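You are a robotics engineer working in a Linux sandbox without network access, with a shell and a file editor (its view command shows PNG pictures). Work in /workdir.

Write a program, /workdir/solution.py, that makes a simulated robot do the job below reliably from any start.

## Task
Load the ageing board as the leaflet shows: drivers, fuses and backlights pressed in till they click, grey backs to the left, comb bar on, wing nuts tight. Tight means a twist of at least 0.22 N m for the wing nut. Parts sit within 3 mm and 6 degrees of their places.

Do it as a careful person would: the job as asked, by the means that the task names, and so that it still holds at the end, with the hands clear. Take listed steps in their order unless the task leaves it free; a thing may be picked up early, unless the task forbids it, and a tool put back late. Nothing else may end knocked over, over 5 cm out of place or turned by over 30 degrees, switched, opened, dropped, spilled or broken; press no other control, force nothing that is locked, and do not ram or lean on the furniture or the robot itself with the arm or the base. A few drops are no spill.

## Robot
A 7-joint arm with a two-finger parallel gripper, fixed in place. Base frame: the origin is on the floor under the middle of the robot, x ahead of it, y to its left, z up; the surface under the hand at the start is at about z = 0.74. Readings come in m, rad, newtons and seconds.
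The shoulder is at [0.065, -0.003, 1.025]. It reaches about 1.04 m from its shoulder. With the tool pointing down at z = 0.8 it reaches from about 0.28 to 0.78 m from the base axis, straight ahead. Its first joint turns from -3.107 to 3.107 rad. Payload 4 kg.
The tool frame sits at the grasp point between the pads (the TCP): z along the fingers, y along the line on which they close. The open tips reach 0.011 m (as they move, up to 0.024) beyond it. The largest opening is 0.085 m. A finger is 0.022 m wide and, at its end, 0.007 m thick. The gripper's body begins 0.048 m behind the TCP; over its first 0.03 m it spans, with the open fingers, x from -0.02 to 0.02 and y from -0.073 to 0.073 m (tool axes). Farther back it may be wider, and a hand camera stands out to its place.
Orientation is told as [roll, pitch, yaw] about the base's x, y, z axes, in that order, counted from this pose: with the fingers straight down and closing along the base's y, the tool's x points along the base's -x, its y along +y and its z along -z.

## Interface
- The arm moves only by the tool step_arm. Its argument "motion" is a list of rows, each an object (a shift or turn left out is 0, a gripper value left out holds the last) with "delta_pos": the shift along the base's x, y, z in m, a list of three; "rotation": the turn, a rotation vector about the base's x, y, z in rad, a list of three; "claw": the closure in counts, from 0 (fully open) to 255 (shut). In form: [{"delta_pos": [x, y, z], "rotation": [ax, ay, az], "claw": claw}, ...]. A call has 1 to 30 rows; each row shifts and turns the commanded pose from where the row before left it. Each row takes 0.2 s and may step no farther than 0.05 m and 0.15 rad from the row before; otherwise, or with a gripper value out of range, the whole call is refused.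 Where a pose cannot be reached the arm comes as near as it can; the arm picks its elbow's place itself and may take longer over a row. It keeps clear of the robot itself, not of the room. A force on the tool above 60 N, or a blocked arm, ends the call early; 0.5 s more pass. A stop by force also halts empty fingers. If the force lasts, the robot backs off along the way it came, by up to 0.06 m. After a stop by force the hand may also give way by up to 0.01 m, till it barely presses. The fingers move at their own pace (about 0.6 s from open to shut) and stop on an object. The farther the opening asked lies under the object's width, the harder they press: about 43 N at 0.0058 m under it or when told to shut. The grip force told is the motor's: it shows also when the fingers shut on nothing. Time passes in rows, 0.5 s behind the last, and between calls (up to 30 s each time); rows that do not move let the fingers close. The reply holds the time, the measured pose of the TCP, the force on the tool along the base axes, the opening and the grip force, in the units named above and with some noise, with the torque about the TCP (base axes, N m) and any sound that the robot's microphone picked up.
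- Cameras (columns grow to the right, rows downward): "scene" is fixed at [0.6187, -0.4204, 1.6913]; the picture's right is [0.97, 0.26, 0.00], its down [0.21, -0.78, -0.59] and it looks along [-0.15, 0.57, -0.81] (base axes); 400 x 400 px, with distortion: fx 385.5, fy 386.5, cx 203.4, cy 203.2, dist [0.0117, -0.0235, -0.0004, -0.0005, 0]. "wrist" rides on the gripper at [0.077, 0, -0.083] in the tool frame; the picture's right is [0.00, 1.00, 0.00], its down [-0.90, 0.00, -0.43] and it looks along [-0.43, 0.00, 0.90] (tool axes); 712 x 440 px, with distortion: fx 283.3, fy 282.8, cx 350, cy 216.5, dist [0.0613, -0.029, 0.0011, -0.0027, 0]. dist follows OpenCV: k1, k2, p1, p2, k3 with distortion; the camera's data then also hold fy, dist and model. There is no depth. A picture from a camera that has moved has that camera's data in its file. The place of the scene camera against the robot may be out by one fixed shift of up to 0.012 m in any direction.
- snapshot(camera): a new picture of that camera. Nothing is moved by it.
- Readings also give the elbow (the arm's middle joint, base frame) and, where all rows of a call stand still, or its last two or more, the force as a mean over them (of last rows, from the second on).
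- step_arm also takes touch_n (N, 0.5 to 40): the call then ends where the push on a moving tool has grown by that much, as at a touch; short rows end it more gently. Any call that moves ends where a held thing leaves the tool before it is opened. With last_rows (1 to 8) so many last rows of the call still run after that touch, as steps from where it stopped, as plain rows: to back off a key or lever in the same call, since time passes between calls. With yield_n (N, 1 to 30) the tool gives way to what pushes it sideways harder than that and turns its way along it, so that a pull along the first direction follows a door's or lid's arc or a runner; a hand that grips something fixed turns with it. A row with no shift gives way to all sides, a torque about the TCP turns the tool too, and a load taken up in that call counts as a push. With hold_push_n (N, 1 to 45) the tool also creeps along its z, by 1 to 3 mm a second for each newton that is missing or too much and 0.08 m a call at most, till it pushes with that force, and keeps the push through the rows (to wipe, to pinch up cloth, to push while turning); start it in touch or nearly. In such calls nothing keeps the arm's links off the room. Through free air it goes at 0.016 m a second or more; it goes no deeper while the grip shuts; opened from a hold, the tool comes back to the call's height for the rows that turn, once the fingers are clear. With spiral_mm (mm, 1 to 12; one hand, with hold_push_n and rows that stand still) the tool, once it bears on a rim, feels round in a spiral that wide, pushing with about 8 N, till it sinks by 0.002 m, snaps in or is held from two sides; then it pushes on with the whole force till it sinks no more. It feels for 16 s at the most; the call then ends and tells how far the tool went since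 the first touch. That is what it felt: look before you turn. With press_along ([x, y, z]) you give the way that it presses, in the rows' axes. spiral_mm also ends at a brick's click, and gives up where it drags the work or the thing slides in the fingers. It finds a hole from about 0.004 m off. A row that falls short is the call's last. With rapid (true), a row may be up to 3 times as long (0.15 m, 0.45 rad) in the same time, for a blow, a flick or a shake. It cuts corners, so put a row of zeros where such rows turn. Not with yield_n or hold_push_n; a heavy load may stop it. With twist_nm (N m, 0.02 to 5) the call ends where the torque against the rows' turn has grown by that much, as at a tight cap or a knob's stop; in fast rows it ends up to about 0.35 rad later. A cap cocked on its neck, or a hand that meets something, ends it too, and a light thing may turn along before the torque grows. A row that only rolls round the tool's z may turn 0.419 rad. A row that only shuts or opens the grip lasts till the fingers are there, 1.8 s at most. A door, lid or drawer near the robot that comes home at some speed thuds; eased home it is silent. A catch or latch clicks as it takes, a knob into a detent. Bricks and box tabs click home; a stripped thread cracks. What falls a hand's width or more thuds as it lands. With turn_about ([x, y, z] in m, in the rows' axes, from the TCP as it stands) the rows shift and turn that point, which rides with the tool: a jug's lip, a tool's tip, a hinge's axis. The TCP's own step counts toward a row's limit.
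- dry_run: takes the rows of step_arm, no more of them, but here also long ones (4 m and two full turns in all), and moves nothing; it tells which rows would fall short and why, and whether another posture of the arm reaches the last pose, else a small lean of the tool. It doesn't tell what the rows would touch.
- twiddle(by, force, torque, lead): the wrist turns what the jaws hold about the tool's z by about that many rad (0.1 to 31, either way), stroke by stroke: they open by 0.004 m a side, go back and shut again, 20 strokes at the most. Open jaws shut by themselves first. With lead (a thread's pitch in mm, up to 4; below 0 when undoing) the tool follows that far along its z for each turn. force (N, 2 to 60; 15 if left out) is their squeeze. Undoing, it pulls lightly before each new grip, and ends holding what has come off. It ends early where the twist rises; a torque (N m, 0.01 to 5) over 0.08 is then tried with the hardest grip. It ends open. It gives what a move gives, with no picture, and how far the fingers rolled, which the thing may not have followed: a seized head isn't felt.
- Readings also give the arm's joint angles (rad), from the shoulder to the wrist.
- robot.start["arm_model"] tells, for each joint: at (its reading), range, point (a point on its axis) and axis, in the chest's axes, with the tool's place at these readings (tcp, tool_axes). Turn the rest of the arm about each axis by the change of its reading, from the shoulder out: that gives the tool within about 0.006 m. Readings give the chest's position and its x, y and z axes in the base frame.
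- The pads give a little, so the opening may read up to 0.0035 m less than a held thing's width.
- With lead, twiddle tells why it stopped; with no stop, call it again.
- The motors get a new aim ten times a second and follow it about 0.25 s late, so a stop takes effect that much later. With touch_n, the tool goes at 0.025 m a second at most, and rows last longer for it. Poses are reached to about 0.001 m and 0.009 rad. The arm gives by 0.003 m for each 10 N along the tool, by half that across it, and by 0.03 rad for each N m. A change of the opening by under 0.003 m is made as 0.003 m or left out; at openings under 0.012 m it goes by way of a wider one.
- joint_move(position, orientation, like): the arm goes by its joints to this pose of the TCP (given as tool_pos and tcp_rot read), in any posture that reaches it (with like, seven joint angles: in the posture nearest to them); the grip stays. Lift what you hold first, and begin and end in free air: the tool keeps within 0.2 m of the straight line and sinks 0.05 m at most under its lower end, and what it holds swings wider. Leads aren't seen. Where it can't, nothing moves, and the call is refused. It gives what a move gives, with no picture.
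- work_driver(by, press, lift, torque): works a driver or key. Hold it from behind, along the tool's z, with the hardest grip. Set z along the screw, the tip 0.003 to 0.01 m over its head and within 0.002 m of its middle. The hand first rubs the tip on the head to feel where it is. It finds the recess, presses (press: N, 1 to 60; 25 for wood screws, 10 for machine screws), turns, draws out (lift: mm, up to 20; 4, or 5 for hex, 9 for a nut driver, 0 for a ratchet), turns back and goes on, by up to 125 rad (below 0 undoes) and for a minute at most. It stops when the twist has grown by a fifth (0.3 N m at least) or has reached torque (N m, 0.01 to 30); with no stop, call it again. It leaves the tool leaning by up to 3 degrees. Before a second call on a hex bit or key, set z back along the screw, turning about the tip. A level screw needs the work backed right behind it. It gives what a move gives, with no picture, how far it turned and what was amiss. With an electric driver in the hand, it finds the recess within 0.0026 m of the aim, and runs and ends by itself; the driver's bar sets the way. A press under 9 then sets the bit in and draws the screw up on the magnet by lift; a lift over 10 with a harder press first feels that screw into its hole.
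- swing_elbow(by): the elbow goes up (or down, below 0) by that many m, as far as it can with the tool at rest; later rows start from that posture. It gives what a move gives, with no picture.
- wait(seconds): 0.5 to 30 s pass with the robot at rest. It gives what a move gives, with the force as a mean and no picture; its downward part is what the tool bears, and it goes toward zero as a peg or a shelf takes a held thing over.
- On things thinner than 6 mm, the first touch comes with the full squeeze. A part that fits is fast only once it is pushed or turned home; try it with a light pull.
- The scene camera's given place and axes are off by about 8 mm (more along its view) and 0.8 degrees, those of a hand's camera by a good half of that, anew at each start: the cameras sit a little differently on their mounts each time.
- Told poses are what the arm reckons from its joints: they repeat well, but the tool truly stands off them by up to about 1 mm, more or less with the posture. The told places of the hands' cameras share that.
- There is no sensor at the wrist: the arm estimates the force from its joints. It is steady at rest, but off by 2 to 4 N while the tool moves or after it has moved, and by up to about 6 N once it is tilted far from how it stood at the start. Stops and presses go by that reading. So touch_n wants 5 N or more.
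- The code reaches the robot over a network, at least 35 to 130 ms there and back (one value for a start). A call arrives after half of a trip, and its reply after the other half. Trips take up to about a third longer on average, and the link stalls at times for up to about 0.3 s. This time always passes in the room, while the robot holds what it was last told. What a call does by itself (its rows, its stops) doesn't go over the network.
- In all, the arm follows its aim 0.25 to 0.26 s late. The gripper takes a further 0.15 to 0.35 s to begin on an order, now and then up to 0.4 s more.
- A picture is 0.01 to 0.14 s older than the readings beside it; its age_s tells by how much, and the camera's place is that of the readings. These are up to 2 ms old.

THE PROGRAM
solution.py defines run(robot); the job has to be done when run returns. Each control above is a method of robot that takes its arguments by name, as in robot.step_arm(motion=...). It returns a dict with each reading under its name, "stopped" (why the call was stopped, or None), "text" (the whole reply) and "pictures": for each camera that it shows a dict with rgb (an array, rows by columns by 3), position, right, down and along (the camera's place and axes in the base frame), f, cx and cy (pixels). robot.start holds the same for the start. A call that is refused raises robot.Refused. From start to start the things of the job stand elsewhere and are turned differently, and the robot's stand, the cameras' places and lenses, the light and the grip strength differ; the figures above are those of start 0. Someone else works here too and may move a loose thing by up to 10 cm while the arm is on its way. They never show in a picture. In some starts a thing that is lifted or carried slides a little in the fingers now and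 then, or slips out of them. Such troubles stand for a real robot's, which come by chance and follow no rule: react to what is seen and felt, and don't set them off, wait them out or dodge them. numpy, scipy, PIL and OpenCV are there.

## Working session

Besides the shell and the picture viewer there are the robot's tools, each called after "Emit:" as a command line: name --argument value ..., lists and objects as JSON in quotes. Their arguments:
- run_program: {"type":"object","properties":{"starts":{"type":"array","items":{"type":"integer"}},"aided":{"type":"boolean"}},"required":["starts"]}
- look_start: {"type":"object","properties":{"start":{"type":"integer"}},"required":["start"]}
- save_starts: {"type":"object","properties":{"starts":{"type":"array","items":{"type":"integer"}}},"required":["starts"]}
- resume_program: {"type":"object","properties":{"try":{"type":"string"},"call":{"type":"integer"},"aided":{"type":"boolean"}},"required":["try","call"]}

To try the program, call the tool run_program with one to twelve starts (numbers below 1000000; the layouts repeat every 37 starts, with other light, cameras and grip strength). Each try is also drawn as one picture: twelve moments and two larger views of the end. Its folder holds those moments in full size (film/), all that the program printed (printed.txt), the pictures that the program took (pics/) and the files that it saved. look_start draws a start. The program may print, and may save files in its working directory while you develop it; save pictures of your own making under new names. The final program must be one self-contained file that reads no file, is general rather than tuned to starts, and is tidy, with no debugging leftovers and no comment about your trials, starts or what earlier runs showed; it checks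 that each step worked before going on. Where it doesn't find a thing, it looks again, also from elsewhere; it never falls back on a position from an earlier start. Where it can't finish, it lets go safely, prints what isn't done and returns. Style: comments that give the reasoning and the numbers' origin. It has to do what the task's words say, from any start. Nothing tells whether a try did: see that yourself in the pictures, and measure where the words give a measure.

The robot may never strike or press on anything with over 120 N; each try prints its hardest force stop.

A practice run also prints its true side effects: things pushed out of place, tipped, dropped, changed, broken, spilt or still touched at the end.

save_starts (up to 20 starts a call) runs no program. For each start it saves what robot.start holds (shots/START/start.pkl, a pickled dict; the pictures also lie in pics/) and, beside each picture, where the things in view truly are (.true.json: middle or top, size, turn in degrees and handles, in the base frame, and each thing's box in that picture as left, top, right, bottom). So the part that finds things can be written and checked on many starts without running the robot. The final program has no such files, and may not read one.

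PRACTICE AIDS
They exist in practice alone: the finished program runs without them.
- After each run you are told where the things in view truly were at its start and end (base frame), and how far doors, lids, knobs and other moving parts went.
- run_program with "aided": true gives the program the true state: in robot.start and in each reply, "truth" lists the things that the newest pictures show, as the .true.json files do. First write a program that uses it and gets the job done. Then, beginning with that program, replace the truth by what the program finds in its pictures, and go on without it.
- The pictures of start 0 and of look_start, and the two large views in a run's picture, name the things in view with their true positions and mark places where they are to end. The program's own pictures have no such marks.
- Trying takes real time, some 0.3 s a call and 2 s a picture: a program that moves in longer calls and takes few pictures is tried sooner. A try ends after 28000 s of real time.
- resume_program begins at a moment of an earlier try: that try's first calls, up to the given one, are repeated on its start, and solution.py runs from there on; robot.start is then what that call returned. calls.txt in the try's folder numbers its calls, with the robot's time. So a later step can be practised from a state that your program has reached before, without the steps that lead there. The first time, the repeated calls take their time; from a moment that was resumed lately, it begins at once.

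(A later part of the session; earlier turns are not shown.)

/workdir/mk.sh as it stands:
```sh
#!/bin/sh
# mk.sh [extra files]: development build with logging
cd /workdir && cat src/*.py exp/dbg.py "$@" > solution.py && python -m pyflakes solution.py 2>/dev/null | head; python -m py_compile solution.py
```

```bash
cd /workdir && cat src/80_job.py
```

```text
# ---------------------------------------------------------------- the job

class Job:
    CLEAR = 0.016       # a held part's foot is this far over its socket or stud for the last picture

    def __init__(self, robot):
        self.arm, self.bench = Arm(robot), Bench()
        self.mover = Mover(self.arm, self.bench)
        self.eyes = Eyes(self.mover)
        self.undone = ["the whole job"]
        # The part in the hand, its grasp and its pose in the tool frame; where it and the tool were at first.
        self.part = self.grasp = self.held = self.origin = self.first_tool = None

    # Taking and leaving parts.

    def pick(self, part, grasp, least):
        """Takes the part if a last picture bears out at least the given share of its outline."""
        arm, kind = self.arm, part.kind
        for _ in range(2):
            hover = backed(part.pose @ grasp.hand, HOVER)
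            # The bar's place along its length shows only at an end, so the camera goes over one.
            aside = hover.shifted(level(hover.x) * 0.075).raised(0.02)
            if kind is BAR and self.mover.possible(aside, hand_boxes(grasp.opening), self.bench.obstacles()):
                hover = aside
            self.mover.go(hover, grasp.opening)
            pose, share = self.eyes.refit(self.eyes.shoot(), part)
            if share < least:
                raise Trouble(f"the {kind.name} is not where it was")
            moved, part.pose = np.linalg.norm(pose(kind.middle) - part.middle), pose
            if moved < 3 * MM:
                break
        tool = part.pose @ grasp.hand
        if span(backed(tool, HOVER).p - arm.aim.p) > 0.01:
            self.mover.go(backed(tool, HOVER))
        arm.move(backed(tool, HOVER - 0.01))
        # For a thin part that lies flat every tenth of a mm counts, so the tips go down till they touch.
        gap = hand_boxes(grasp.opening)[FINGERS].at(tool).corners()[..., 2].min() - self.bench.under(part.middle)[2]
        further = gap + 2 * MM if gap < 3 * MM and grasp.depth < 6 * MM else 0
        if arm.lower(tool.p[2] - further, 7 if further else 12, rising(tool)) > further + 2.5 * MM:
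            raise Trouble(f"something keeps the fingers off the {kind.name}")
        arm.grip(0)
        # Closing centres the part between the pads and squares it to them.
        held = arm.pose.inv() @ part.pose
        centre = held(grasp.hand([0, 0, tip_reach(grasp.width)]))
        held = held.turned(turn_onto(held.R @ grasp.axis, EY), centre).shifted(-EY * centre[1])
        self.part, self.grasp, self.held, self.origin, self.first_tool = part, grasp, held, part.pose, arm.pose
        part.doubt(part.pose)
        self.check_grip()
        self.mover.rise()
        self.check_grip()

    def check_grip(self):
        if abs(self.arm.width - self.grasp.width) > min(2.5 * MM, self.grasp.width / 2):
            raise Trouble(f"the {self.part.kind.name} is not in the fingers as it should be")

    def carry(self, pose):
        """Brings the held part to the pose."""
        self.mover.go(pose @ self.held.inv(), load=self.part.kind.boxes.at(self.held).grown(2 * MM))
        self.check_grip()

    def let_go(self, pose):
        """Opens the fingers and lifts them off the part, which is now at the pose."""
        self.arm.ease_off()
        self.arm.grip(self.grasp.opening)
        self.part.pose, self.part = pose, None
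        self.mover.rise()

    def sink(self, tool, slack):
        """Lowers the held part till it rests. Where it catches more than `slack` over the tool's pose,
        on a holder's rim, a stud's top or the shoulder under its thread, it feels round for the hole."""
        above = np.inf
        while True:
            before, above = above, self.arm.lower(tool.p[2] - 7 * MM, 7) - 7 * MM
            self.check_grip()
            if above < slack or above > before - 2 * MM:
                return above < slack
            self.arm.press(10, spiral_mm=3)

    def check_hold(self, pressed=False):
        """Takes a picture, and reads from it how the part now sits in the hand."""
        view, before = self.eyes.shoot(), self.held
        self.held = self.eyes.in_hand(view, self.part.kind, before, self.first_tool, pressed)
        for flip in self.part.kind.flips[1:]:
            if np.linalg.norm(turn_between(self.held.R, before.R @ flip.R)) < 1:
                self.origin = self.origin @ flip
                raise Trouble(f"the {self.part.kind.name} is the other way round")
        return view

    def set_down(self, pose):
        """Puts the held part down at the pose, by feel. A holder's mouth can be 25 mm above that.
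        A part that has sunk into a holder is placed by it; any other has to be looked at again."""
        part = self.part
        self.carry(pose.raised(0.04))
        self.check_hold()
        tool = pose @ self.held.inv()
        self.arm.move(tool.raised(0.032))
        sunk = self.sink(tool, 4 * MM)
        self.let_go(pose)
        part.measured = False
        if not (sunk and any(np.allclose(pose.p, holder.p) for holder in self.bench.empty_holders(part))):
            part.doubt(pose)

    def shove(self, part, tool, shift):
        """Pushes a part with the shut finger tips. They feel for the top that it lies on, to stay just over it."""
        arm = self.arm
        part.pushed_at.append(part.middle)
        self.mover.lower_tips(tool, 1.5 * MM)
        arm.ease_off()
        part.doubt(part.pose.shifted(shift * [1, 1, 0]))
        if arm.rows(arm.path([arm.aim.shifted(shift)], 5 * MM), touch_n=15):
            arm.aim = arm.pose
        arm.move(arm.aim.shifted(-3 * MM * unit(shift)))
        self.mover.rise()

    def put_aside(self, tube):
        """Stands a tube that is in the way on the table, with room for the hand all round it."""
        for spot in self.bench.free_spots(tube, tube.middle, 0.1):
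            if step := Planner(self.mover, tube, flat_pose(spot)).plan(0):
                try:
                    self.pick(tube, step[0], 0.58)
                    self.set_down(step[1])
                except Trouble:
                    self.recover(tube)
                return self.eyes.find(tube)
        return False

    def recover(self, part):
        """Frees the hand after a trouble. A part that it still holds goes back where it came from."""
        arm, bench, part = self.arm, self.bench, self.part or part
        arm.ease_off()
        if self.part:
            arm.grip(0)
            now = arm.pose @ self.held
            lifted = np.linalg.norm(now.p - self.origin.p) > 5 * MM
            if lifted and arm.width > 1.5 * MM:
                self.grasp = self.grasp._replace(width=arm.width, opening=max(self.grasp.opening, arm.width + 6 * MM))
                return self.set_down(self.origin)
            part.doubt(part.kind.resting(now.R, bench.under(now(part.kind.middle))) if lifted else self.origin)
            self.part = None
            arm.grip(max(self.grasp.opening, arm.width + 6 * MM))
        elif part.pose:
            part.doubt(part.pose)
        self.mover.rise()

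    # Fitting parts.

    def line_up(self, slot, home, pressed):
        """Holds the part just over its slot, by a picture of both. Returns the tool's pose for the
        part's being home."""
        self.carry(home.raised(slot.depth + self.CLEAR))
        view = self.check_hold(pressed)
        board = self.eyes.board_near(view, slot, slot.kind.boxes.at(self.arm.pose @ self.held))
        tool = board @ self.bench.board.inv() @ home @ self.held.inv()
        self.arm.move(tool.raised(slot.depth + self.CLEAR / 2))
        return tool

    def enter(self, tool, slot):
        """Lowers the part into its socket or onto its stud; if it lands on the rim, it feels round.
        Returns whether it got past the rim."""
        arm, rim = self.arm, tool.p[2] + slot.depth - 0.8 * MM
        arm.lower(max(tool.p[2], rim - 9 * MM), 8)
        self.check_grip()
        if arm.pose.p[2] > rim:
            arm.press(12, spiral_mm=3)
        return arm.pose.p[2] < rim

    def plug(self, tool, slot):
        """Pushes harder step by step till the part clicks. Before the last steps it feels round, in case
        the part stands on the rim after all. Returns whether the part is in its socket, clicked or not."""
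        self.enter(tool, slot)
        for force in (20, 28, 35, None, 25, 35):
            self.check_grip()
            if force:
                self.arm.push(force)
            else:
                self.arm.ease_off()
                self.arm.press(12, spiral_mm=3)
            if self.clicked():
                return True
            off = self.arm.pose.p - tool.p
            if span(off) > 4 * MM or off[2] < -4 * MM:      # beside the socket, or the part turns in the grip
                return False
        return off[2] < slot.depth - 0.8 * MM

    def clicked(self):
        return "snap" in self.arm.sounds or "click" in self.arm.sounds

    def push_home(self, part):
        """Above 36 N a part slides in the grip, so a stiffer one is pushed with the shut finger tips.
        They go on pushing only while they stay on its top."""
        arm, top = self.arm, part.pose @ flat_pose(UP * part.kind.corners[:, 2].max())
        self.mover.touch(top, 8 * MM, part)
        for force in (20, 30, 38, 45, 51):      # a fit takes up to 45 N, and the reading may be 6 N too high
            arm.push(force)
            off = arm.pose.p - top.p - UP * tip_reach(0)
            if self.clicked() or span(off) > 4 * MM or off[2] < -1.5 * MM:
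                break
        arm.ease_off()
        self.mover.rise()

    def slide_on(self, tool, slot):
        """A tube or the bar goes down the studs till it rests."""
        if not self.sink(tool, 12 * MM):     # the part may have slid in the grip by 6 mm, and the bar catch 5 mm up
            return False
        if slot.kind is BAR:
            # One end may still sit on a stud's shoulder, 3 mm high; a wiggle under a light push frees it.
            sizes, rates = np.array([[1.5 * MM, 1.5 * MM, 0, 0, 0, 0.012], [1, 1.5, 0, 0, 0, 2.5]])
            wiggle = [self.arm.aim.nudged(sizes * np.sin(rates * t)) for t in np.linspace(0, 4 * np.pi, 29)[1:]]
            self.arm.press(5, self.arm.path(wiggle))
            self.arm.press(10)
        return True

    def start_thread(self, tool, slot):
        """Gives the nut its first turn as it is held, with a light push, as far as the wrist goes. It may
        be held off its middle, so the hand goes round the nut's axis and not its own."""
        arm = self.arm
        if not self.enter(tool, slot):
            return False
        angles = np.arange(0, -2.6 - arm.joints[6], -0.14)
        arm.press(6, [arm.STILL] + arm.path(arm.aim.turned(UP * angle, arm.aim(self.held.p)) for angle in angles))
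        self.check_grip()
        return True

    def run_down(self, nut, home):
        """Screws the nut down in half turns till it is tight. The pads take its 16 mm hub, with the
        wings between them so that it cannot slip; opened to 48 mm they pass round the wings."""
        arm, hub, wide = self.arm, 16 * MM, 48 * MM
        last = bearing(home.p) - 60 * DEG       # the hand's yaw at the end of each stroke
        height, stroke = nut.pose.p[2] - home.p[2], (bearing(nut.pose.x) - last - 0.1) % np.pi + 0.1
        for count in range(24):     # about 12 are needed
            height -= PITCH * stroke / (2 * np.pi)
            tool = Pose(home.p + UP * (max(height, 0) + 3.5 * MM + tip_reach(hub)), hand_axes(heading(last + stroke)))
            if count:
                arm.roll(np.pi, 0.4)
            else:
                self.mover.go(tool.raised(0.025), wide)
            arm.move(tool, step=0.015)
            arm.grip(0)
            try:
                if abs(arm.width - hub) > 3 * MM:
                    raise Trouble("the wing nut is not on its stud")
                while (left := wrap(stance(arm.aim)[0] - last - 1) + 1) > 0.05:
                    if arm.roll(-left, twist_nm=0.3) and self.tighten():
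                        return
            finally:
                arm.grip(wide)
            stroke = wrap(stance(arm.aim)[0] - last) + np.pi
        raise Trouble("the wing nut does not get tight")

    def tighten(self):
        """Turns on in small steps and reads the twist at rest after each. The readings have no true zero,
        so they count from those of the last dozen strokes, when the nut ran free. They scatter by 0.1 N m,
        so the mean of three has to lie nearly three times that over the 0.22 N m that count as tight."""
        arm, zero = self.arm, np.median(self.arm.twists[-60:])
        for step in range(1, 26):
            arm.rows(arm.roll_rows(-0.04, 0.05) + [arm.STILL] * 2)
            twist = np.mean(arm.twists[-3:]) - zero
            if step >= 3 and twist > 0.5:
                return True
            if step >= 5 and twist < 0.15:      # the stop was only noise
                break
        return False

    def insert(self, slot, home):
        """Gets the held part into its socket or onto its stud, and lets go of it."""
        arm = self.arm
        method = {TUBE: self.slide_on, BAR: self.slide_on, NUT: self.start_thread}.get(slot.kind, self.plug)
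        for tries in range(3):
            tool = self.line_up(slot, home, tries > 0)
            if method(tool, slot):
                now = arm.pose @ self.held
                return self.let_go(Pose([*home.p[:2], now.p[2]], now.R) if slot.kind is NUT else home)
            arm.ease_off()
            slid = arm.pose.p[2] - tool.p[2] - slot.depth
            if slot.kind is CARD and abs(slid) < 7 * MM:        # it stands on the rim, which tells where its foot is
                self.held = arm.pose.inv() @ (arm.pose @ self.held).raised(-slid)
            arm.move(arm.aim.raised(tool.p[2] + slot.depth + self.CLEAR - arm.aim.p[2]), step=0.01)
        raise Trouble(f"the {slot.name} does not go in")

    def is_down(self, part, home):
        """Whether a part in its slot needs no more pushing. A shoulder or a backlight can hold an
        end of the bar up by 3 to 5 mm, which a touch beside each stud shows."""
        if part.kind is not BAR:
            return self.clicked() or not part.kind.clicks
        heights = []
        for x in STUDS:
            heights.append(self.mover.touch(home @ flat_pose(mm(0.8 * x, 0, 14)), 8 * MM, part))
            self.mover.rise()
        return np.abs(heights).max() < 1.6 * MM

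    def secure(self, part, slot, home):
        """Sees to it that a part in its slot is tight or all the way down, and is still there with the hand off it."""
        if part.kind is NUT:
            self.run_down(part, home)
            return self.mover.rise()
        if part.kind.clicks and not self.clicked():
            self.push_home(part)
        if not self.is_down(part, home):
            raise Trouble(f"the {slot.name} is not all the way down")
        if not self.eyes.confirm(part):
            raise Trouble(f"the {slot.name} has not stayed in its place")

    def advance(self, part, slot, chance, stir):
        """Takes the part one step on its way to the slot. Returns whether it is there now."""
        home = self.bench.board @ slot.pose
        off, slack = part.middle - home(part.kind.middle), slot.depth if part.kind is NUT else 3 * MM
        inside = span(off) < 3 * MM and part.pose.tilt < 6 * DEG and off[2] < slack
        if not (inside and self.is_down(part, home)):
            planner = Planner(self.mover, part, home)
            step = planner.plan(chance)
            if step is None and (tube := planner.blocker()) and self.put_aside(tube):
                return False
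            low = part.middle[2] < self.bench.table + 0.05      # from higher up a push would make it fall
            poor = step is None or low and (stir or step[0].cost > SHAKY and len(part.pushed_at) < 3)
            if poor and (push := planner.shove()):
                self.shove(part, *push)
                return False
            if step is None:
                raise Trouble(f"the {slot.name} cannot be gripped where it lies")
            grasp, goal = step
            self.arm.sounds = ""
            self.pick(part, grasp, 0.35 if chance else 0.58)       # after a trouble its pose is fresh
            if not np.allclose(goal.p, home.p):
                self.set_down(goal)
                return False
            self.insert(slot, goal)
        self.secure(part, slot, home)
        return True

    def load(self, slot):
        """Brings a part of the right kind and colour to the slot, starting afresh after each trouble.
        Returns whether that worked."""
        spare = [p for p in self.bench.parts if (p.kind, p.colour, p.fitted) == (slot.kind, slot.colour, False)]
        if not spare:
            raise Trouble(f"there is no part for the {slot.name}")
        part, troubles, upset = min(spare, key=lambda p: (p.given_up, p.pose is None)), 0, False
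        self.arm.sounds = ""
        for _ in range(30):
            try:
                stir = upset and troubles == 5      # a part that gives much trouble is shifted first
                if upset:
                    self.recover(part)
                upset = False
                if troubles > 7 or part.pose is None and not self.eyes.find(part):
                    break
                if self.advance(part, slot, 0.5 * troubles, stir):
                    part.fitted = True
                    self.undone.remove(slot.name)
                    return True
            except TROUBLES as trouble:
                print(f"At the {slot.name}: {trouble}.")
                troubles, upset = troubles + 1, True
        if upset:
            self.recover(part)
        part.given_up += 1
        return False

    def work(self):
        self.eyes.survey()
        slots = leaflet_steps(self.bench.zone_colours)
        self.undone = [slot.name for slot in slots]
        for part in self.bench.parts:
            with contextlib.suppress(*TROUBLES):        # it is looked for again when its turn comes
                self.eyes.find(part)
        for kind, waiting in itertools.groupby(slots, key=lambda slot: slot.kind):
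            # A part that has fallen in among its like may come free only when they are gone.
            for _ in range(2):
                waiting = [slot for slot in waiting if not self.load(slot)]
            if waiting:
                raise Trouble(f"the {waiting[0].name} could not be fitted")

    def put_back(self):
        """A part that is still held goes back where it came from; failing that, it is lowered till it touches."""
        with contextlib.suppress(Trouble):
            if self.part:
                self.recover(self.part)
        if self.part:
            self.arm.lower(self.bench.table, 7)
            self.let_go(self.arm.pose @ self.held)

    def withdraw(self):
        self.arm.move(self.arm.aim.raised(max(0, self.bench.table + 0.25 - self.arm.aim.p[2])))


def run(robot):
    job = Job(robot)
    for step in (job.work, job.put_back, job.withdraw):
        try:
            step()
        except Exception as trouble:        # whatever it is, the hand still has to let go and get clear
            print(f"Stopped: {trouble}.")
    print("Not done: " + ", ".join(job.undone) if job.undone else "The board is loaded.")
```

```bash
cd /workdir && cat src/70_eyes.py
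```

```text
# ---------------------------------------------------------------- looking

class Eyes:
    """Takes pictures with the hand camera, and finds and measures things in them."""

    # Sight lines in the tool frame that pass the open fingers: one for a single picture, and three
    # that are 35 to 45 degrees apart for measuring in depth.
    AHEAD = [unit([-0.2, 0, 1])]
    TRIPLE = [unit([-0.1, 0.45, 1]), unit([-0.6, 0, 1]), unit([-0.1, -0.45, 1])]
    # Points to look at (board frame) that cover the table as far as the arm reaches.
    SURVEY = [(-0.3, -0.12), (-0.5, 0), (-0.25, 0.1), (0, 0.1), (0, -0.12), (0.22, -0.12), (0.22, 0.12),
              (0.42, 0.12), (0.42, -0.12)]

    def __init__(self, mover):
        self.mover, self.arm, self.bench = mover, mover.arm, mover.bench
        self.mount, self.gain = Pose(), np.ones(3)

    def shoot(self):
        """A picture, balanced by the table top: exposure and colour cast change between pictures."""
        picture = self.arm.robot.snapshot(camera="wrist")["pictures"]["wrist"]
        colours = np.asarray(picture["rgb"], float)[::3, ::3, :3].reshape(-1, 3)
        r, g, b = (colours * self.gain).T
        teal = (g > 1.5 * r) & (b > 0.72 * g) & (b < 1.1 * g) & (g > 25)
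        if teal.mean() > 0.04:
            self.gain = TABLE_COLOUR / np.median(colours[teal], axis=0)
        return View(picture, hand_boxes(self.arm.width)[IN_VIEW].at(self.arm.pose), self.gain, self.mount)

    def viewpoints(self, point, lines, heights, sides=(0, 40, -40, 80, -80, 120, -120),
                   leans=(15, 25, 35, 45, 5, -10), part=None):
        """Poses, all turned alike, from which the camera sees the point along each of the lines.
        Poses with something else in the way are taken only if there are no others."""
        obstacles, hand = self.bench.obstacles(margin=0).grown(12 * MM), hand_boxes(FULL_OPEN)
        screens = self.bench.known(part).grown(6 * MM) if self.bench.leaflet else Boxes.around()
        screens = screens[screens.p[:, 2] + screens.extent()[:, 2] > point[2] + 0.04].planes()
        for hidden, height, side, lean in itertools.product((0, 1, 3), heights, sides, leans):
            R = hand_axes(heading(bearing(point) + side * DEG), lean * DEG)
            eyes = [point + sight * height / sight[2] for sight in lines @ R.T]
            poses = [pose_with(R, CAMERA, eye) for eye in eyes]
            if (sum(blocked(eye, point[None], screens)[0] for eye in eyes) <= hidden
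                    and all(self.mover.possible(pose, hand, obstacles) for pose in poses)):
                return poses
        return []

    def look(self, point, lines, heights, **options):
        views = []
        for pose in self.viewpoints(point, lines, heights, **options):
            with contextlib.suppress(Trouble):      # the other pictures may do
                self.mover.go(pose, FULL_OPEN)
                views.append(self.shoot())
        return views

    def scan(self, height, shift=(0, 0)):
        """Pictures from all over the table."""
        return [view for x, y in self.SURVEY for view in
                self.look(self.bench.board([x + shift[0], y + shift[1], -0.02]), self.AHEAD, [height, 0.42])]

    def map_table(self, views):
        self.bench.map_specks(views, flat_pose(self.bench.board.p, bearing(self.bench.board.x)), 0.7, 0.4)

    def feel_board(self):
        """Pictures can hardly tell a lower board from a camera that sits lower on the hand, so the
        board's height is taken from a light touch on a bare part of it."""
        bench = self.bench
        rise = self.mover.touch(bench.board @ flat_pose(mm(0, -15, 0)), 6 * MM)
        self.mover.rise()
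        if abs(rise) < 5 * MM:
            bench.board = bench.board.raised(rise)
        return abs(rise) < 5 * MM

    def survey(self):
        """Finds the fixtures, calibrates the camera on the board, and maps the loose things."""
        arm, bench = self.arm, self.bench
        arm.move(arm.aim.raised(max(0, bench.table + 0.4 - arm.aim.p[2])), opening=FULL_OPEN)
        high, = self.viewpoints(np.array([0.55, 0.1, bench.table]), self.AHEAD, [0.55])
        arm.joint_move(high, arm.kinematics.angles(high.p, high.R))
        views = [self.shoot()]
        others = [(0.5, -0.3), (0.35, 0.45), (0.6, 0.2)]
        while not bench.find_board(views[-1:]):
            if not others:
                raise Trouble("the board was not found")
            views += self.look(np.array([*others.pop(), bench.table]), self.AHEAD, [0.5])
        views += self.scan(0.42)
        if not bench.find_surroundings(views):
            bench.leaflet = None
            views += self.scan(0.48, (-0.1, 0.05))
            if not bench.find_surroundings(views):
                raise Trouble("the parts' holders were not found")
        bench.take_stock(views)
        # The camera's seat shows only between views in which the hand is turned very differently.
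        for side, leans in ((-90, (45, 35, 25)), (-90, (-10, 0)), (0, (20,)), (90, (-10, 0)), (90, (45, 35, 25))):
            sides = [(bearing(bench.board.y) - bearing(bench.board.p)) / DEG + side]
            views += self.look(bench.board.p, self.AHEAD, [0.22, 0.26, 0.3], sides=sides, leans=leans)
        self.mount = bench.calibrate(views, 5)
        bench.take_stock(views)
        if self.feel_board():
            self.mount = bench.calibrate(views, 0.02)
        bench.find_rim(views)
        bench.fit_surroundings(views, (8, 5, 3, 2))
        bench.take_stock(views)
        self.map_table(views)

    # Loose parts.

    def match(self, views, images, part, guesses, heap=()):
        """Fits the part's model from each guess, and narrows the guesses down. Returns the best pose
        and its score: the share of its outline that lies on edges, less what the evidence in
        `images` speaks against it, and less a little for specks of the heap that it leaves unexplained."""
        kind, screens = part.kind, self.bench.known(part)
        screens = screens.near(guesses[0].p, 0.2)

        def judged(guess, shift, swing, reaches, wary=False):
            pose, score = fit_pose(views, kind.model, guess, shift, swing, reaches, kind.middle,
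                                   screens=screens, spacing=max(3, 60 * kind.radius), wary=wary)
            score -= 0.2 * np.mean([not view.sees(view.pixels(pose([kind.middle])))[0] for view in views])
            # The true pose has a support of 0 (a nut, with its hole) to 1; edges of other things give -0.3 or less.
            score -= np.interp(self.bench.support(views, images, part, pose), (-0.5, -0.1, 0.5), (0.5, 0.1, 0))
            if len(heap):
                score -= 0.5 * (1 - kind.boxes.at(pose).grown(5 * MM).holds(heap + 7 * MM * UP).mean())
            return score, pose

        for keep, *freedom in ((10, (5, 5, 2), (4, 4, 8), (9, 5)), (3, (2, 2, 2), (6, 6, 5), (5, 4, 3)),
                               (1, (1, 1, 1), (3, 3, 3), (3, 2))):
            fits = sorted((judged(guess, *freedom) for guess in guesses), key=lambda f: -f[0])[:keep]
            if kind is BAR and keep > 3:
                fits = [judged(centred_bar(views, pose, screens), *freedom) for _, pose in fits]
            guesses = [pose for _, pose in fits]
        score, pose = fits[0]
        if kind is TUBE and pose.tilt > 20 * DEG:       # it is round, so its x may as well be level
            pose = pose.turned(turn_onto(pose.x, level(np.cross(UP, pose.z))), pose.p)
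        if kind.clicks:
            # Only the blade tells which way round the part is. Where that is hidden, a part that has
            # not gone far enough to tumble is as it was before.
            near = 0.1 if kind is CARD else 0.01
            stayed = part.likely and span(pose(kind.middle) - part.likely(kind.middle)) < near
            _, pose = max((judged(pose @ flip, (0.3, 0.3, 0.3), (0.5, 0.5, 0.5), (3, 2), True) for flip in kind.flips),
                          key=lambda f: f[0] + (0.01 * (f[1].R * part.likely.R).sum() if stayed else 0))
        # That a part lies flat tells its height and tilt better than the pictures do.
        if flat := self.bench.laid_flat(kind, pose):
            flat_score, flat = judged(flat, (1.5, 1.5, 0.05), (0.05, 0.05, 2), (4, 3, 2))
            if flat_score > score - 0.1:
                return max(score, flat_score), flat
        return score, pose

    def sightings(self, views, part, point):
        """What the views may show at the point, as (score, pose, part); the quickest tests come first."""
        bench, size = self.bench, part.kind.radius + 0.1
        images = functools.cache(lambda some: [bench.evidence(view, some) for view in views])
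        bench.map_specks(views, flat_pose(point), size, size)
        if part.likely and span(part.likely(part.kind.middle) - point) < 0.01:
            yaws = range(0, 180, 15) if part.kind is NUT else [0]       # a nut may have turned on its stud
            yield *self.match(views, images(part), part, [part.likely @ Pose(R=turn(UP * a * DEG)) for a in yaws]), part
        # Any of the missing parts, lying flat on a heap of specks of its colour.
        for other in {(p.kind, p.colour): p for p in [*bench.parts, part] if p.pose is None}.values():
            for heap in [h for h in bench.heaps(other) if span(h.mean(0) - point) < other.kind.radius + 0.01][:1]:
                long_way = bearing(np.linalg.eigh(np.cov(heap[:, :2].T))[1][:, 1])
                guesses = other.kind.lying(bench.under(heap.mean(0)), long_way)
                yield *self.match(views, images(other), other, guesses, heap), other
        # The part itself, further off or propped up on something.
        for spots in bench.glimpses(views, images(part), part, point)[:3]:
            guesses = bench.tumbled(views, images(part), part.kind, spots)[:100]
            flat = part.kind.lying(bench.under(guesses[0](part.kind.middle)), bearing(guesses[0].z))
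            yield *self.match(views, images(part), part, flat + guesses), part

    def examine(self, part, point, side=0):
        """Looks closely at a point where the part may be, and enters whichever missing part is there.
        The right model mostly scores over 0.7 and a wrong one under 0.5; a doubtful case gets a
        second look from another side."""
        heights, views = np.array([0.17, 0.21, 0.26, 0.32]) + max(0, part.kind.radius - 0.09), []
        for more, enough in ((0, 0.7), (70, 0.58)):
            sides = sorted(range(-120, 121, 40), key=lambda s: abs(wrap((s - side - more) * DEG)))
            views += self.look(point, self.TRIPLE, heights, sides=sides, part=part)
            best = (0, None, None)
            for score, pose, other in self.sightings(views, part, point) if views else ():
                if other.kind is not DRIVER or lamp_colour(colour_at(views, pose([DRIVER.middle]))) == other.colour:
                    best = max(best, (score, other, pose), key=lambda sighting: sighting[0])
                if best[0] > 0.8:
                    break
            score, other, pose = best
            if score > enough:
                return self.bench.enter(other, pose)
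            if score < 0.35:
                break
            point = pose(other.kind.middle)

    def leads(self, part, tried):
        """Points at which the part may be, the best first: where it is likely to be, then the heaps of
        specks of its colour. A heap counts for less if it is far from there, if it has been looked at
        before, or if it is on the board, where most are glare."""
        likely, worths = part.likely(part.kind.middle) if part.likely else None, {}
        for heap in self.bench.heaps(part):
            point = heap.mean(0) + 7 * MM * UP
            worths[np.log(min(len(heap), 2000 * part.kind.radius)) - 2 * (point[2] > self.bench.table + 0.02)
                   - (0 if likely is None else 10 * span(point - likely))
                   - 2 * sum(span(point - other) < 0.03 for other in tried)] = point
        return [likely] * bool(part.likely) + [worths[worth] for worth in sorted(worths, reverse=True)]

    def find(self, part):
        """Follows the leads to a part; then it maps the whole table again, from nearer and from other
        places, and follows them from other sides."""
        tried = []
        for height, shift, side in ((None, None, 0), (0.36, (0.03, 0.03), -70), (0.28, (-0.06, -0.03), 70),
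                                    (0.28, (0.1, 0.08), -30)):
            if part.pose is None and height:
                self.map_table(self.scan(height, shift))
            first = len(tried)
            while part.pose is None and len(tried) < first + 4:
                points = [p for p in self.leads(part, tried) if all(span(p - t) > 0.015 for t in tried[first:])]
                if not points:
                    break
                tried.append(points[0])
                self.examine(part, points[0], side)
        return part.pose is not None

    # Measuring from one picture.

    def refit(self, view, part):
        """The part's pose and the share of its outline that the view bears out. One picture tells
        little about depth and tilt, so these are held to what is known; only in its holder may a
        part lean either way on its foot."""
        kind, pose, screens = part.kind, part.pose, self.bench.known(part)
        pivot, axes, swing, leans = kind.middle, np.eye(3), (0.3, 0.3, 0.7), (0,)
        if kind is BAR:
            pose = centred_bar([view], pose, screens)
        elif kind.play and not part.measured:
            pivot, axes, swing, leans = np.zeros(3), pose.R, (kind.play / 2, 0.1, 1), (0, -1, 1)
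        return max((fit_pose([view], kind.model, pose @ Pose(R=turn(EX * lean * kind.play * DEG)), (1.5, 1.5, 0.4),
                             swing, (8, 5, 3, 2), pivot, axes, screens=screens) for lean in leans), key=lambda f: f[1])

    def confirm(self, part):
        """Whether a part that has just been let go is seen in its pose: from here, or on a closer look."""
        pose, part.measured = part.pose, True
        if self.refit(self.shoot(), part)[1] > 0.4:
            return True
        part.doubt(pose)
        return self.find(part) and np.linalg.norm(part.middle - pose(part.kind.middle)) < 3 * MM

    def board_near(self, view, slot, load):
        """The board's pose as it looks from here. This takes out the arm's own error, which is up
        to 1 mm and changes with its posture."""
        bench = self.bench
        pose, share = fit_pose([view], BOARD.model, bench.board, (1, 1, 0.5), (0.05, 0.05, 0.15), (5, 3, 2),
                               slot.pose.p * [1, 1, 0], screens=load + bench.placed(), spacing=5)
        return pose if share > 0.4 else bench.board

    @staticmethod
    def edge_on(view, pose, pads, pressed):
        """Corrects the pose of a backlight that is held by its faces. It shows only as a strip, and only
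        the strip's lower end tells whether it has moved. Of a clear move, up to 6 mm are put down to
        a slide, unless it has been pressed; the rest to a turn between the pads."""
        corner = pose(mm(19 * np.sign(pose.x @ (view.pose.p - pads)), 0, 8))
        outwards = unit(np.cross(pose.y, corner - view.pose.p))
        outwards *= -np.sign(outwards @ pose.z)
        steps = np.arange(-12, 15, 0.2) * MM
        colours = view.sample(view.pixels(corner + steps[:, None] * outwards)[None], view.rgb)[0]
        drops = (colours[:-8] - colours[8:]) @ unit(colours[0])
        drops *= np.cumsum(np.cumsum(drops > 30) > 0) < 12      # the first real edge, and not one behind it
        if drops.max() < 30:
            return pose
        beyond = steps[drops.argmax() + 4]
        slid = min(beyond / -outwards[2], 6 * MM) * (beyond > MM and not pressed)
        angle = (beyond + slid * outwards[2]) / (np.cross(pose.y, corner - pads) @ outwards)
        return pose.raised(-slid).turned(pose.y * angle, pads)

    def in_hand(self, view, kind, held, first, pressed=False):
        """The held part's pose in the tool frame. It can have slid down between the pads at any time
        since it was taken with the tool at `first`. Only a press can also have pushed it up, or turned
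        it between them. The greater the change, the better it has to fit the picture."""
        if kind is BAR:     # its ends are out of view, and its sides alone tell nothing new
            return held
        tool = self.arm.pose
        pads = tool([0, 0, tip_reach(self.arm.width) - 5 * MM])
        sight = unit(pads - view.pose.p)

        def fitted(slid=0, up=UP, turned=0):
            # Beside the dark pads an edge can seem 1 px off, which in depth would make 5 mm. So the fit
            # hardly moves the part along the line of sight, and near misses count as hits.
            guess = (tool @ held).shifted(-slid * MM * up).turned(tool.y * turned * DEG, pads)
            axes = np.column_stack([np.cross(tool.y, sight), tool.y, sight])
            pose, share = fit_pose([view], kind.model, guess, (0.8, 0.3, 0.3), (0.4, 2 if turned else 0.8, 0.3),
                                   (4, 3, 3), guess.inv()(pads), axes, tolerance=1.8)
            share -= (0.04 + 0.1 * (up @ sight) ** 16 + 0.01 * abs(slid)) * (slid != 0)
            return share - (0.15 + 0.005 * abs(turned)) * (turned != 0), pose

        if kind is CARD and abs(held.y[1]) > 0.9 and max(held.z[2], tool.z[2]) < -0.96:
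            return tool.inv() @ self.edge_on(view, fitted()[1], pads, pressed)
        ups = [rising(tool), tool.R @ first.R.T @ rising(first)]
        ups = [*ups, unit(sum(ups))] if ups[0] @ ups[1] < 0.9 else ups[:1]
        slides = [(0, UP)] + list(itertools.product((3, 6, 9), ups)) + [(-3, ups[0]), (-6, ups[0])] * pressed
        fits = [fitted(*slide, turned) for slide in slides for turned in ((0, -7, 7, -14, 14) if pressed else (0,))]
        pose = max([(0.3, tool @ held)] + fits, key=lambda f: f[0])[1]
        if kind is CARD:        # in the hand nothing hides its tab, which tells which way round it is
            shares = [fit_pose([view], kind.model, pose @ flip, (0.1,) * 3, (0.1,) * 3, (2,), wary=True)[1]
                      for flip in kind.flips]
            if max(shares) > max(shares[0] + 0.06, 0.7):
                pose = pose @ kind.flips[np.argmax(shares)]
        return tool.inv() @ pose
```

```bash
cd /workdir && ./mk.sh && awk 'length>120{print FILENAME":"FNR}' src/*.py; cat exp/dbg.py
```

```text
# ---- development logging (not part of the final program)
import pickle, time, traceback
np.set_printoptions(suppress=True, precision=2, linewidth=200)
_F=open('log.txt','w'); LOG=[]; _N=[0]; _T0=time.process_time(); JOB=[None]
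def note(*a):
    _F.write(' '.join(map(str,a))+'\n'); _F.flush()
def pp(P): return 'None' if P is None else '%s %s'%(np.round(P.p*1e3,1),np.round(Rotation.from_matrix(P.R).as_euler('ZYX',degrees=True),1))
import warnings; warnings.filterwarnings('ignore',message='Gimbal')
def _st(o):
    if isinstance(o,Pose): return ('Pose',o.p,o.R)
    return o
_call=Arm.call
def _dbg(self,name,**a):
    s=_call(self,name,**a); r=self.reply; _N[0]+=1
    if name=='swing_elbow': note('    #%d swing q=%s'%(_N[0],self.joints)); return s
    known=('mean force','time_s','tool_pos','tcp_rot','contact_force','wrist_torque','width','grasp_force','joint angles','elbow','chest','joints allow')
    extra=[l[:200] for l in r['text'].split('\n') if not l.startswith(known+('stops so far',))]
    extra=[('touch' if 'changed by as much as was asked' in l else l) for l in extra]
    e=(self.pose.p-self.aim.p)*1e3; er=turn_between(self.aim.R,self.pose.R)/DEG
    note('    #%d %s%s t=%.0f p=%s e=%s er=%s F=%s Tz=%s w=%.1f'%(_N[0],len(a['motion']) if 'motion' in a else name,{k:v for k,v in a.items() if k not in('motion','position','orientation','like','press_along')} or '',r['time_s'],np.round(np.array(r['tool_pos'])*1e3,1),e.round(1),er.round(1),self.force,r['wrist_torque'][2],r['width']*1e3),extra or '')
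    return s
Arm.call=_dbg
class _Rob:
    def __init__(s,r): s._r=r
    def __getattr__(s,k): return getattr(s._r,k)
    def snapshot(s,**k):
        r=s._r.snapshot(**k); _N[0]+=1; s.truth=r.get('truth'); return r
_shoot=Eyes.shoot
def _sh(self):
    v=_shoot(self); v.n=_N[0]; v.truth=self.arm.robot.truth
    b=self.bench; j=JOB[0]
    LOG.append(dict(n=v.n,gain=self.gain,mount=_st(self.mount),tool=_st(self.arm.pose),width=self.arm.width,truth=v.truth,q=self.arm.reply['joint angles'],
        fix=[_st(x) for x in (b.board,b.plate,b.rack,b.leaflet)],table=b.table,rim=b.rim and b.rim.points[b.rim.vertices],zones=b.zone_colours,specks=(b.specks.astype('f4'),b.speck_colours.astype('i1')),
        parts=[(p.kind.name,p.colour,_st(p.pose),p.fitted) for p in b.parts],held=(j.part.kind.name,_st(j.held)) if j.part else None))
    note('    #%d picture'%v.n)
    return v
Eyes.shoot=_sh
WORD={'driver':'driver','fuse':'fuse','backlight':'backlight','spacer tube':'tube','comb bar':'comb','wing nut':'nut'}
def vs(view,kind,pose):
    ts=[t for t in (view.truth or []) if WORD[kind.name] in t['name']]
    if not ts or pose is None: return ''
    t=min(ts,key=lambda t:np.linalg.norm(np.array(t['centre'])-pose(kind.middle)))
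    return 'TRUTH %s d=%s tilt %s/%.0f yaw %s'%(t['name'][IN_VIEW],((np.array(t['centre'])-pose(kind.middle))*1e3).round(1),t['tilt'],pose.tilt/DEG,t['yaw'])
def _wrap(cls,name,after=None,before=None):
    f=getattr(cls,name)
    def g(*a,**k):
        if before: note(before(*a,**k))
        t=time.process_time()
        try: r=f(*a,**k)
        except Trouble as e:
            note('  !! %s.%s: %r'%(cls.__name__,name,e)); raise
        if after: note(after(r,*a,**k),'(%.1fs)'%(time.process_time()-t))
        return r
    setattr(cls,name,g)
_wrap(Bench,'calibrate',lambda r,s,v,h:'CAL mount %s board %s'%(pp(r),pp(s.board)))
_wrap(Eyes,'survey',lambda r,s:'SURVEY %s specks %d cards %s'%([pp(s.bench.board.inv()@x) for x in (s.bench.plate,s.bench.rack,s.bench.leaflet)],len(s.bench.specks),[p.colour[0]+('' if p.pose.y@s.bench.board.x<0 else '!') for p in s.bench.parts if p.kind is CARD]))
_wrap(Eyes,'match',lambda r,s,v,im,p,g,h=():'  match #%d %s %s g=%d n=%d score %.2f %s %s'%(v[0].n,p.colour,p.kind.name,len(g),len(h),r[0],pp(r[1]),vs(v[-1],p.kind,r[1])))
_wrap(Eyes,'examine',before=lambda s,p,pt,*a,**k:'  examine for %s %s at %s'%(p.colour,p.kind.name,(pt*1e3).round()))
_wrap(Eyes,'refit',lambda r,s,v,p,*a,**k:'  refit #%d %s share %.2f moved %s rot %s %s'%(v.n,p.kind.name,r[1],((r[0](p.kind.middle)-p.middle)*1e3).round(1),(turn_between(p.pose.R,r[0].R)/DEG).round(1),vs(v,p.kind,r[0])))
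_wrap(Eyes,'board_near',lambda r,s,v,slot,l:'  board_near #%d d=%s'%(v.n,(((r@slot.pose).p-(s.bench.board@slot.pose).p)*1e3).round(1)))
_wrap(Eyes,'in_hand',lambda r,s,v,k,h,f,pr=False:'  in_hand #%d foot d(tool)=%s rot %s share %s %s'%(v.n,((r.p-h.p)*1e3).round(1),(turn_between(h.R,r.R)/DEG).round(1),'%.2f/%.2f'%(_SH[0],max(_SH)) if _SH else '',vs(v,k,s.arm.pose@r)),before=lambda *a:_SH.clear() or '    #in')
_SH=[]; _fp=fit_pose
def fit_pose(*a,**k):
    r=_fp(*a,**k); _SH.append(r[1]); return r
def _plan(r,s,ch):
    if r is None: return '  plan NONE %s'%pp(s.part.pose)
    g,end=r; ish=np.allclose(end.p,s.home.p); a=s.part.pose@g.hand; b=end@g.hand
    return '  plan %s w=%.0f/%.0f d=%.1f yaw %.0f lean %.0f roll %.0f -> %s yaw %.0f lean %.0f at %s tilt %.0f'%(s.kind.name,g.width*1e3,g.opening*1e3,g.depth*1e3,wrap(stance(a)[0]-bearing(a.p))/DEG,stance(a)[1]/DEG,np.arcsin(a.y[2])/DEG,'HOME' if ish else 'stage',wrap(stance(b)[0]-bearing(b.p))/DEG,stance(b)[1]/DEG,(end.p*1e3).round(),end.tilt/DEG)
_wrap(Planner,'plan',_plan)
_wrap(Job,'load',before=lambda s,slot:'== %s'%slot.name)
_wrap(Job,'pick'); _wrap(Job,'insert'); _wrap(Job,'secure'); _wrap(Mover,'go')
_wrap(Job,'line_up',lambda r,s,*a:'  line_up tool home %s'%(r.p*1e3).round(1))
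for _m in ('plug','slide_on','start_thread'): _wrap(Job,_m,lambda r,s,tool,slot:'  seat %s %s d=%s'%(slot.name,r,((s.arm.pose.p-tool.p)*1e3).round(1)))
_init=Job.__init__
def _ji(self,robot):
    _init(self,_Rob(robot)); JOB[0]=self
Job.__init__=_ji
_run=run
def run(robot):
    try: _run(robot)
    except Exception:
        note(traceback.format_exc()); print(traceback.format_exc()[-200:])
    note('END cpu %.0f'%(time.process_time()-_T0))
    pickle.dump(LOG,open('log.pkl','wb'))
_wrap(Eyes,'feel_board',lambda r,s:'FEEL %s %.1f'%(r,s.bench.board.p[2]*1e3))
_wrap(Job,'recover',lambda r,s,p:'  recovered likely %s'%pp(p.likely))
_wrap(Job,'set_down')
_wrap(Job,'tighten',lambda r,s:'  tighten %s'%r)
_wrap(Job,'push_home',lambda r,s,p:'  push_home %s'%s.clicked())
_wrap(Job,'load',lambda r,s,slot:'  loaded' if r else 'FAILED %s'%slot.name)
_wrap(Planner,'shove',lambda r,s:'  drag '+str(r and (pp(r[0]),(r[1]*1e3).round())))
_wrap(Job,'shove')
_wrap(Bench,'enter',lambda r,s,p,pose:'  ENTER %s %s %s'%(p.colour,p.kind.name,pp(pose)))
_wrap(Arm,'push',lambda r,s,f:'  push %d F=%s %s'%(f,s.force,'CLICK' if 'snap' in s.sounds else ''))
_print=print
def print(*a):
    note('PRINT',*a)
    if not a[0].startswith('At the'): _print(*a)
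_wrap(Mover,'touch',lambda r,s,*a:'  touch %.1f'%(r*1e3))
_wrap(Mover,'unwind',before=lambda s:'  UNWIND %s'%s.arm.joints)
_wrap(Job,'sink',lambda r,s,tool,*a:'  sink %s d=%s'%(r,((s.arm.pose.p-tool.p)*1e3).round(1)))
def _tb(name):
    f=getattr(Job,name)
    def g(s):
        try: return f(s)
        except Trouble: raise
        except Exception: note('CRASH',traceback.format_exc()); raise
    setattr(Job,name,g)
for _m in ('work','put_back','withdraw'): _tb(_m)
_wrap(Planner,'blocker',lambda r,s:'  blocker %s'%(r and pp(r.pose)))
_wrap(Job,'put_aside',lambda r,s,t:'  put_aside %s %s'%(r,pp(t.pose)))
```

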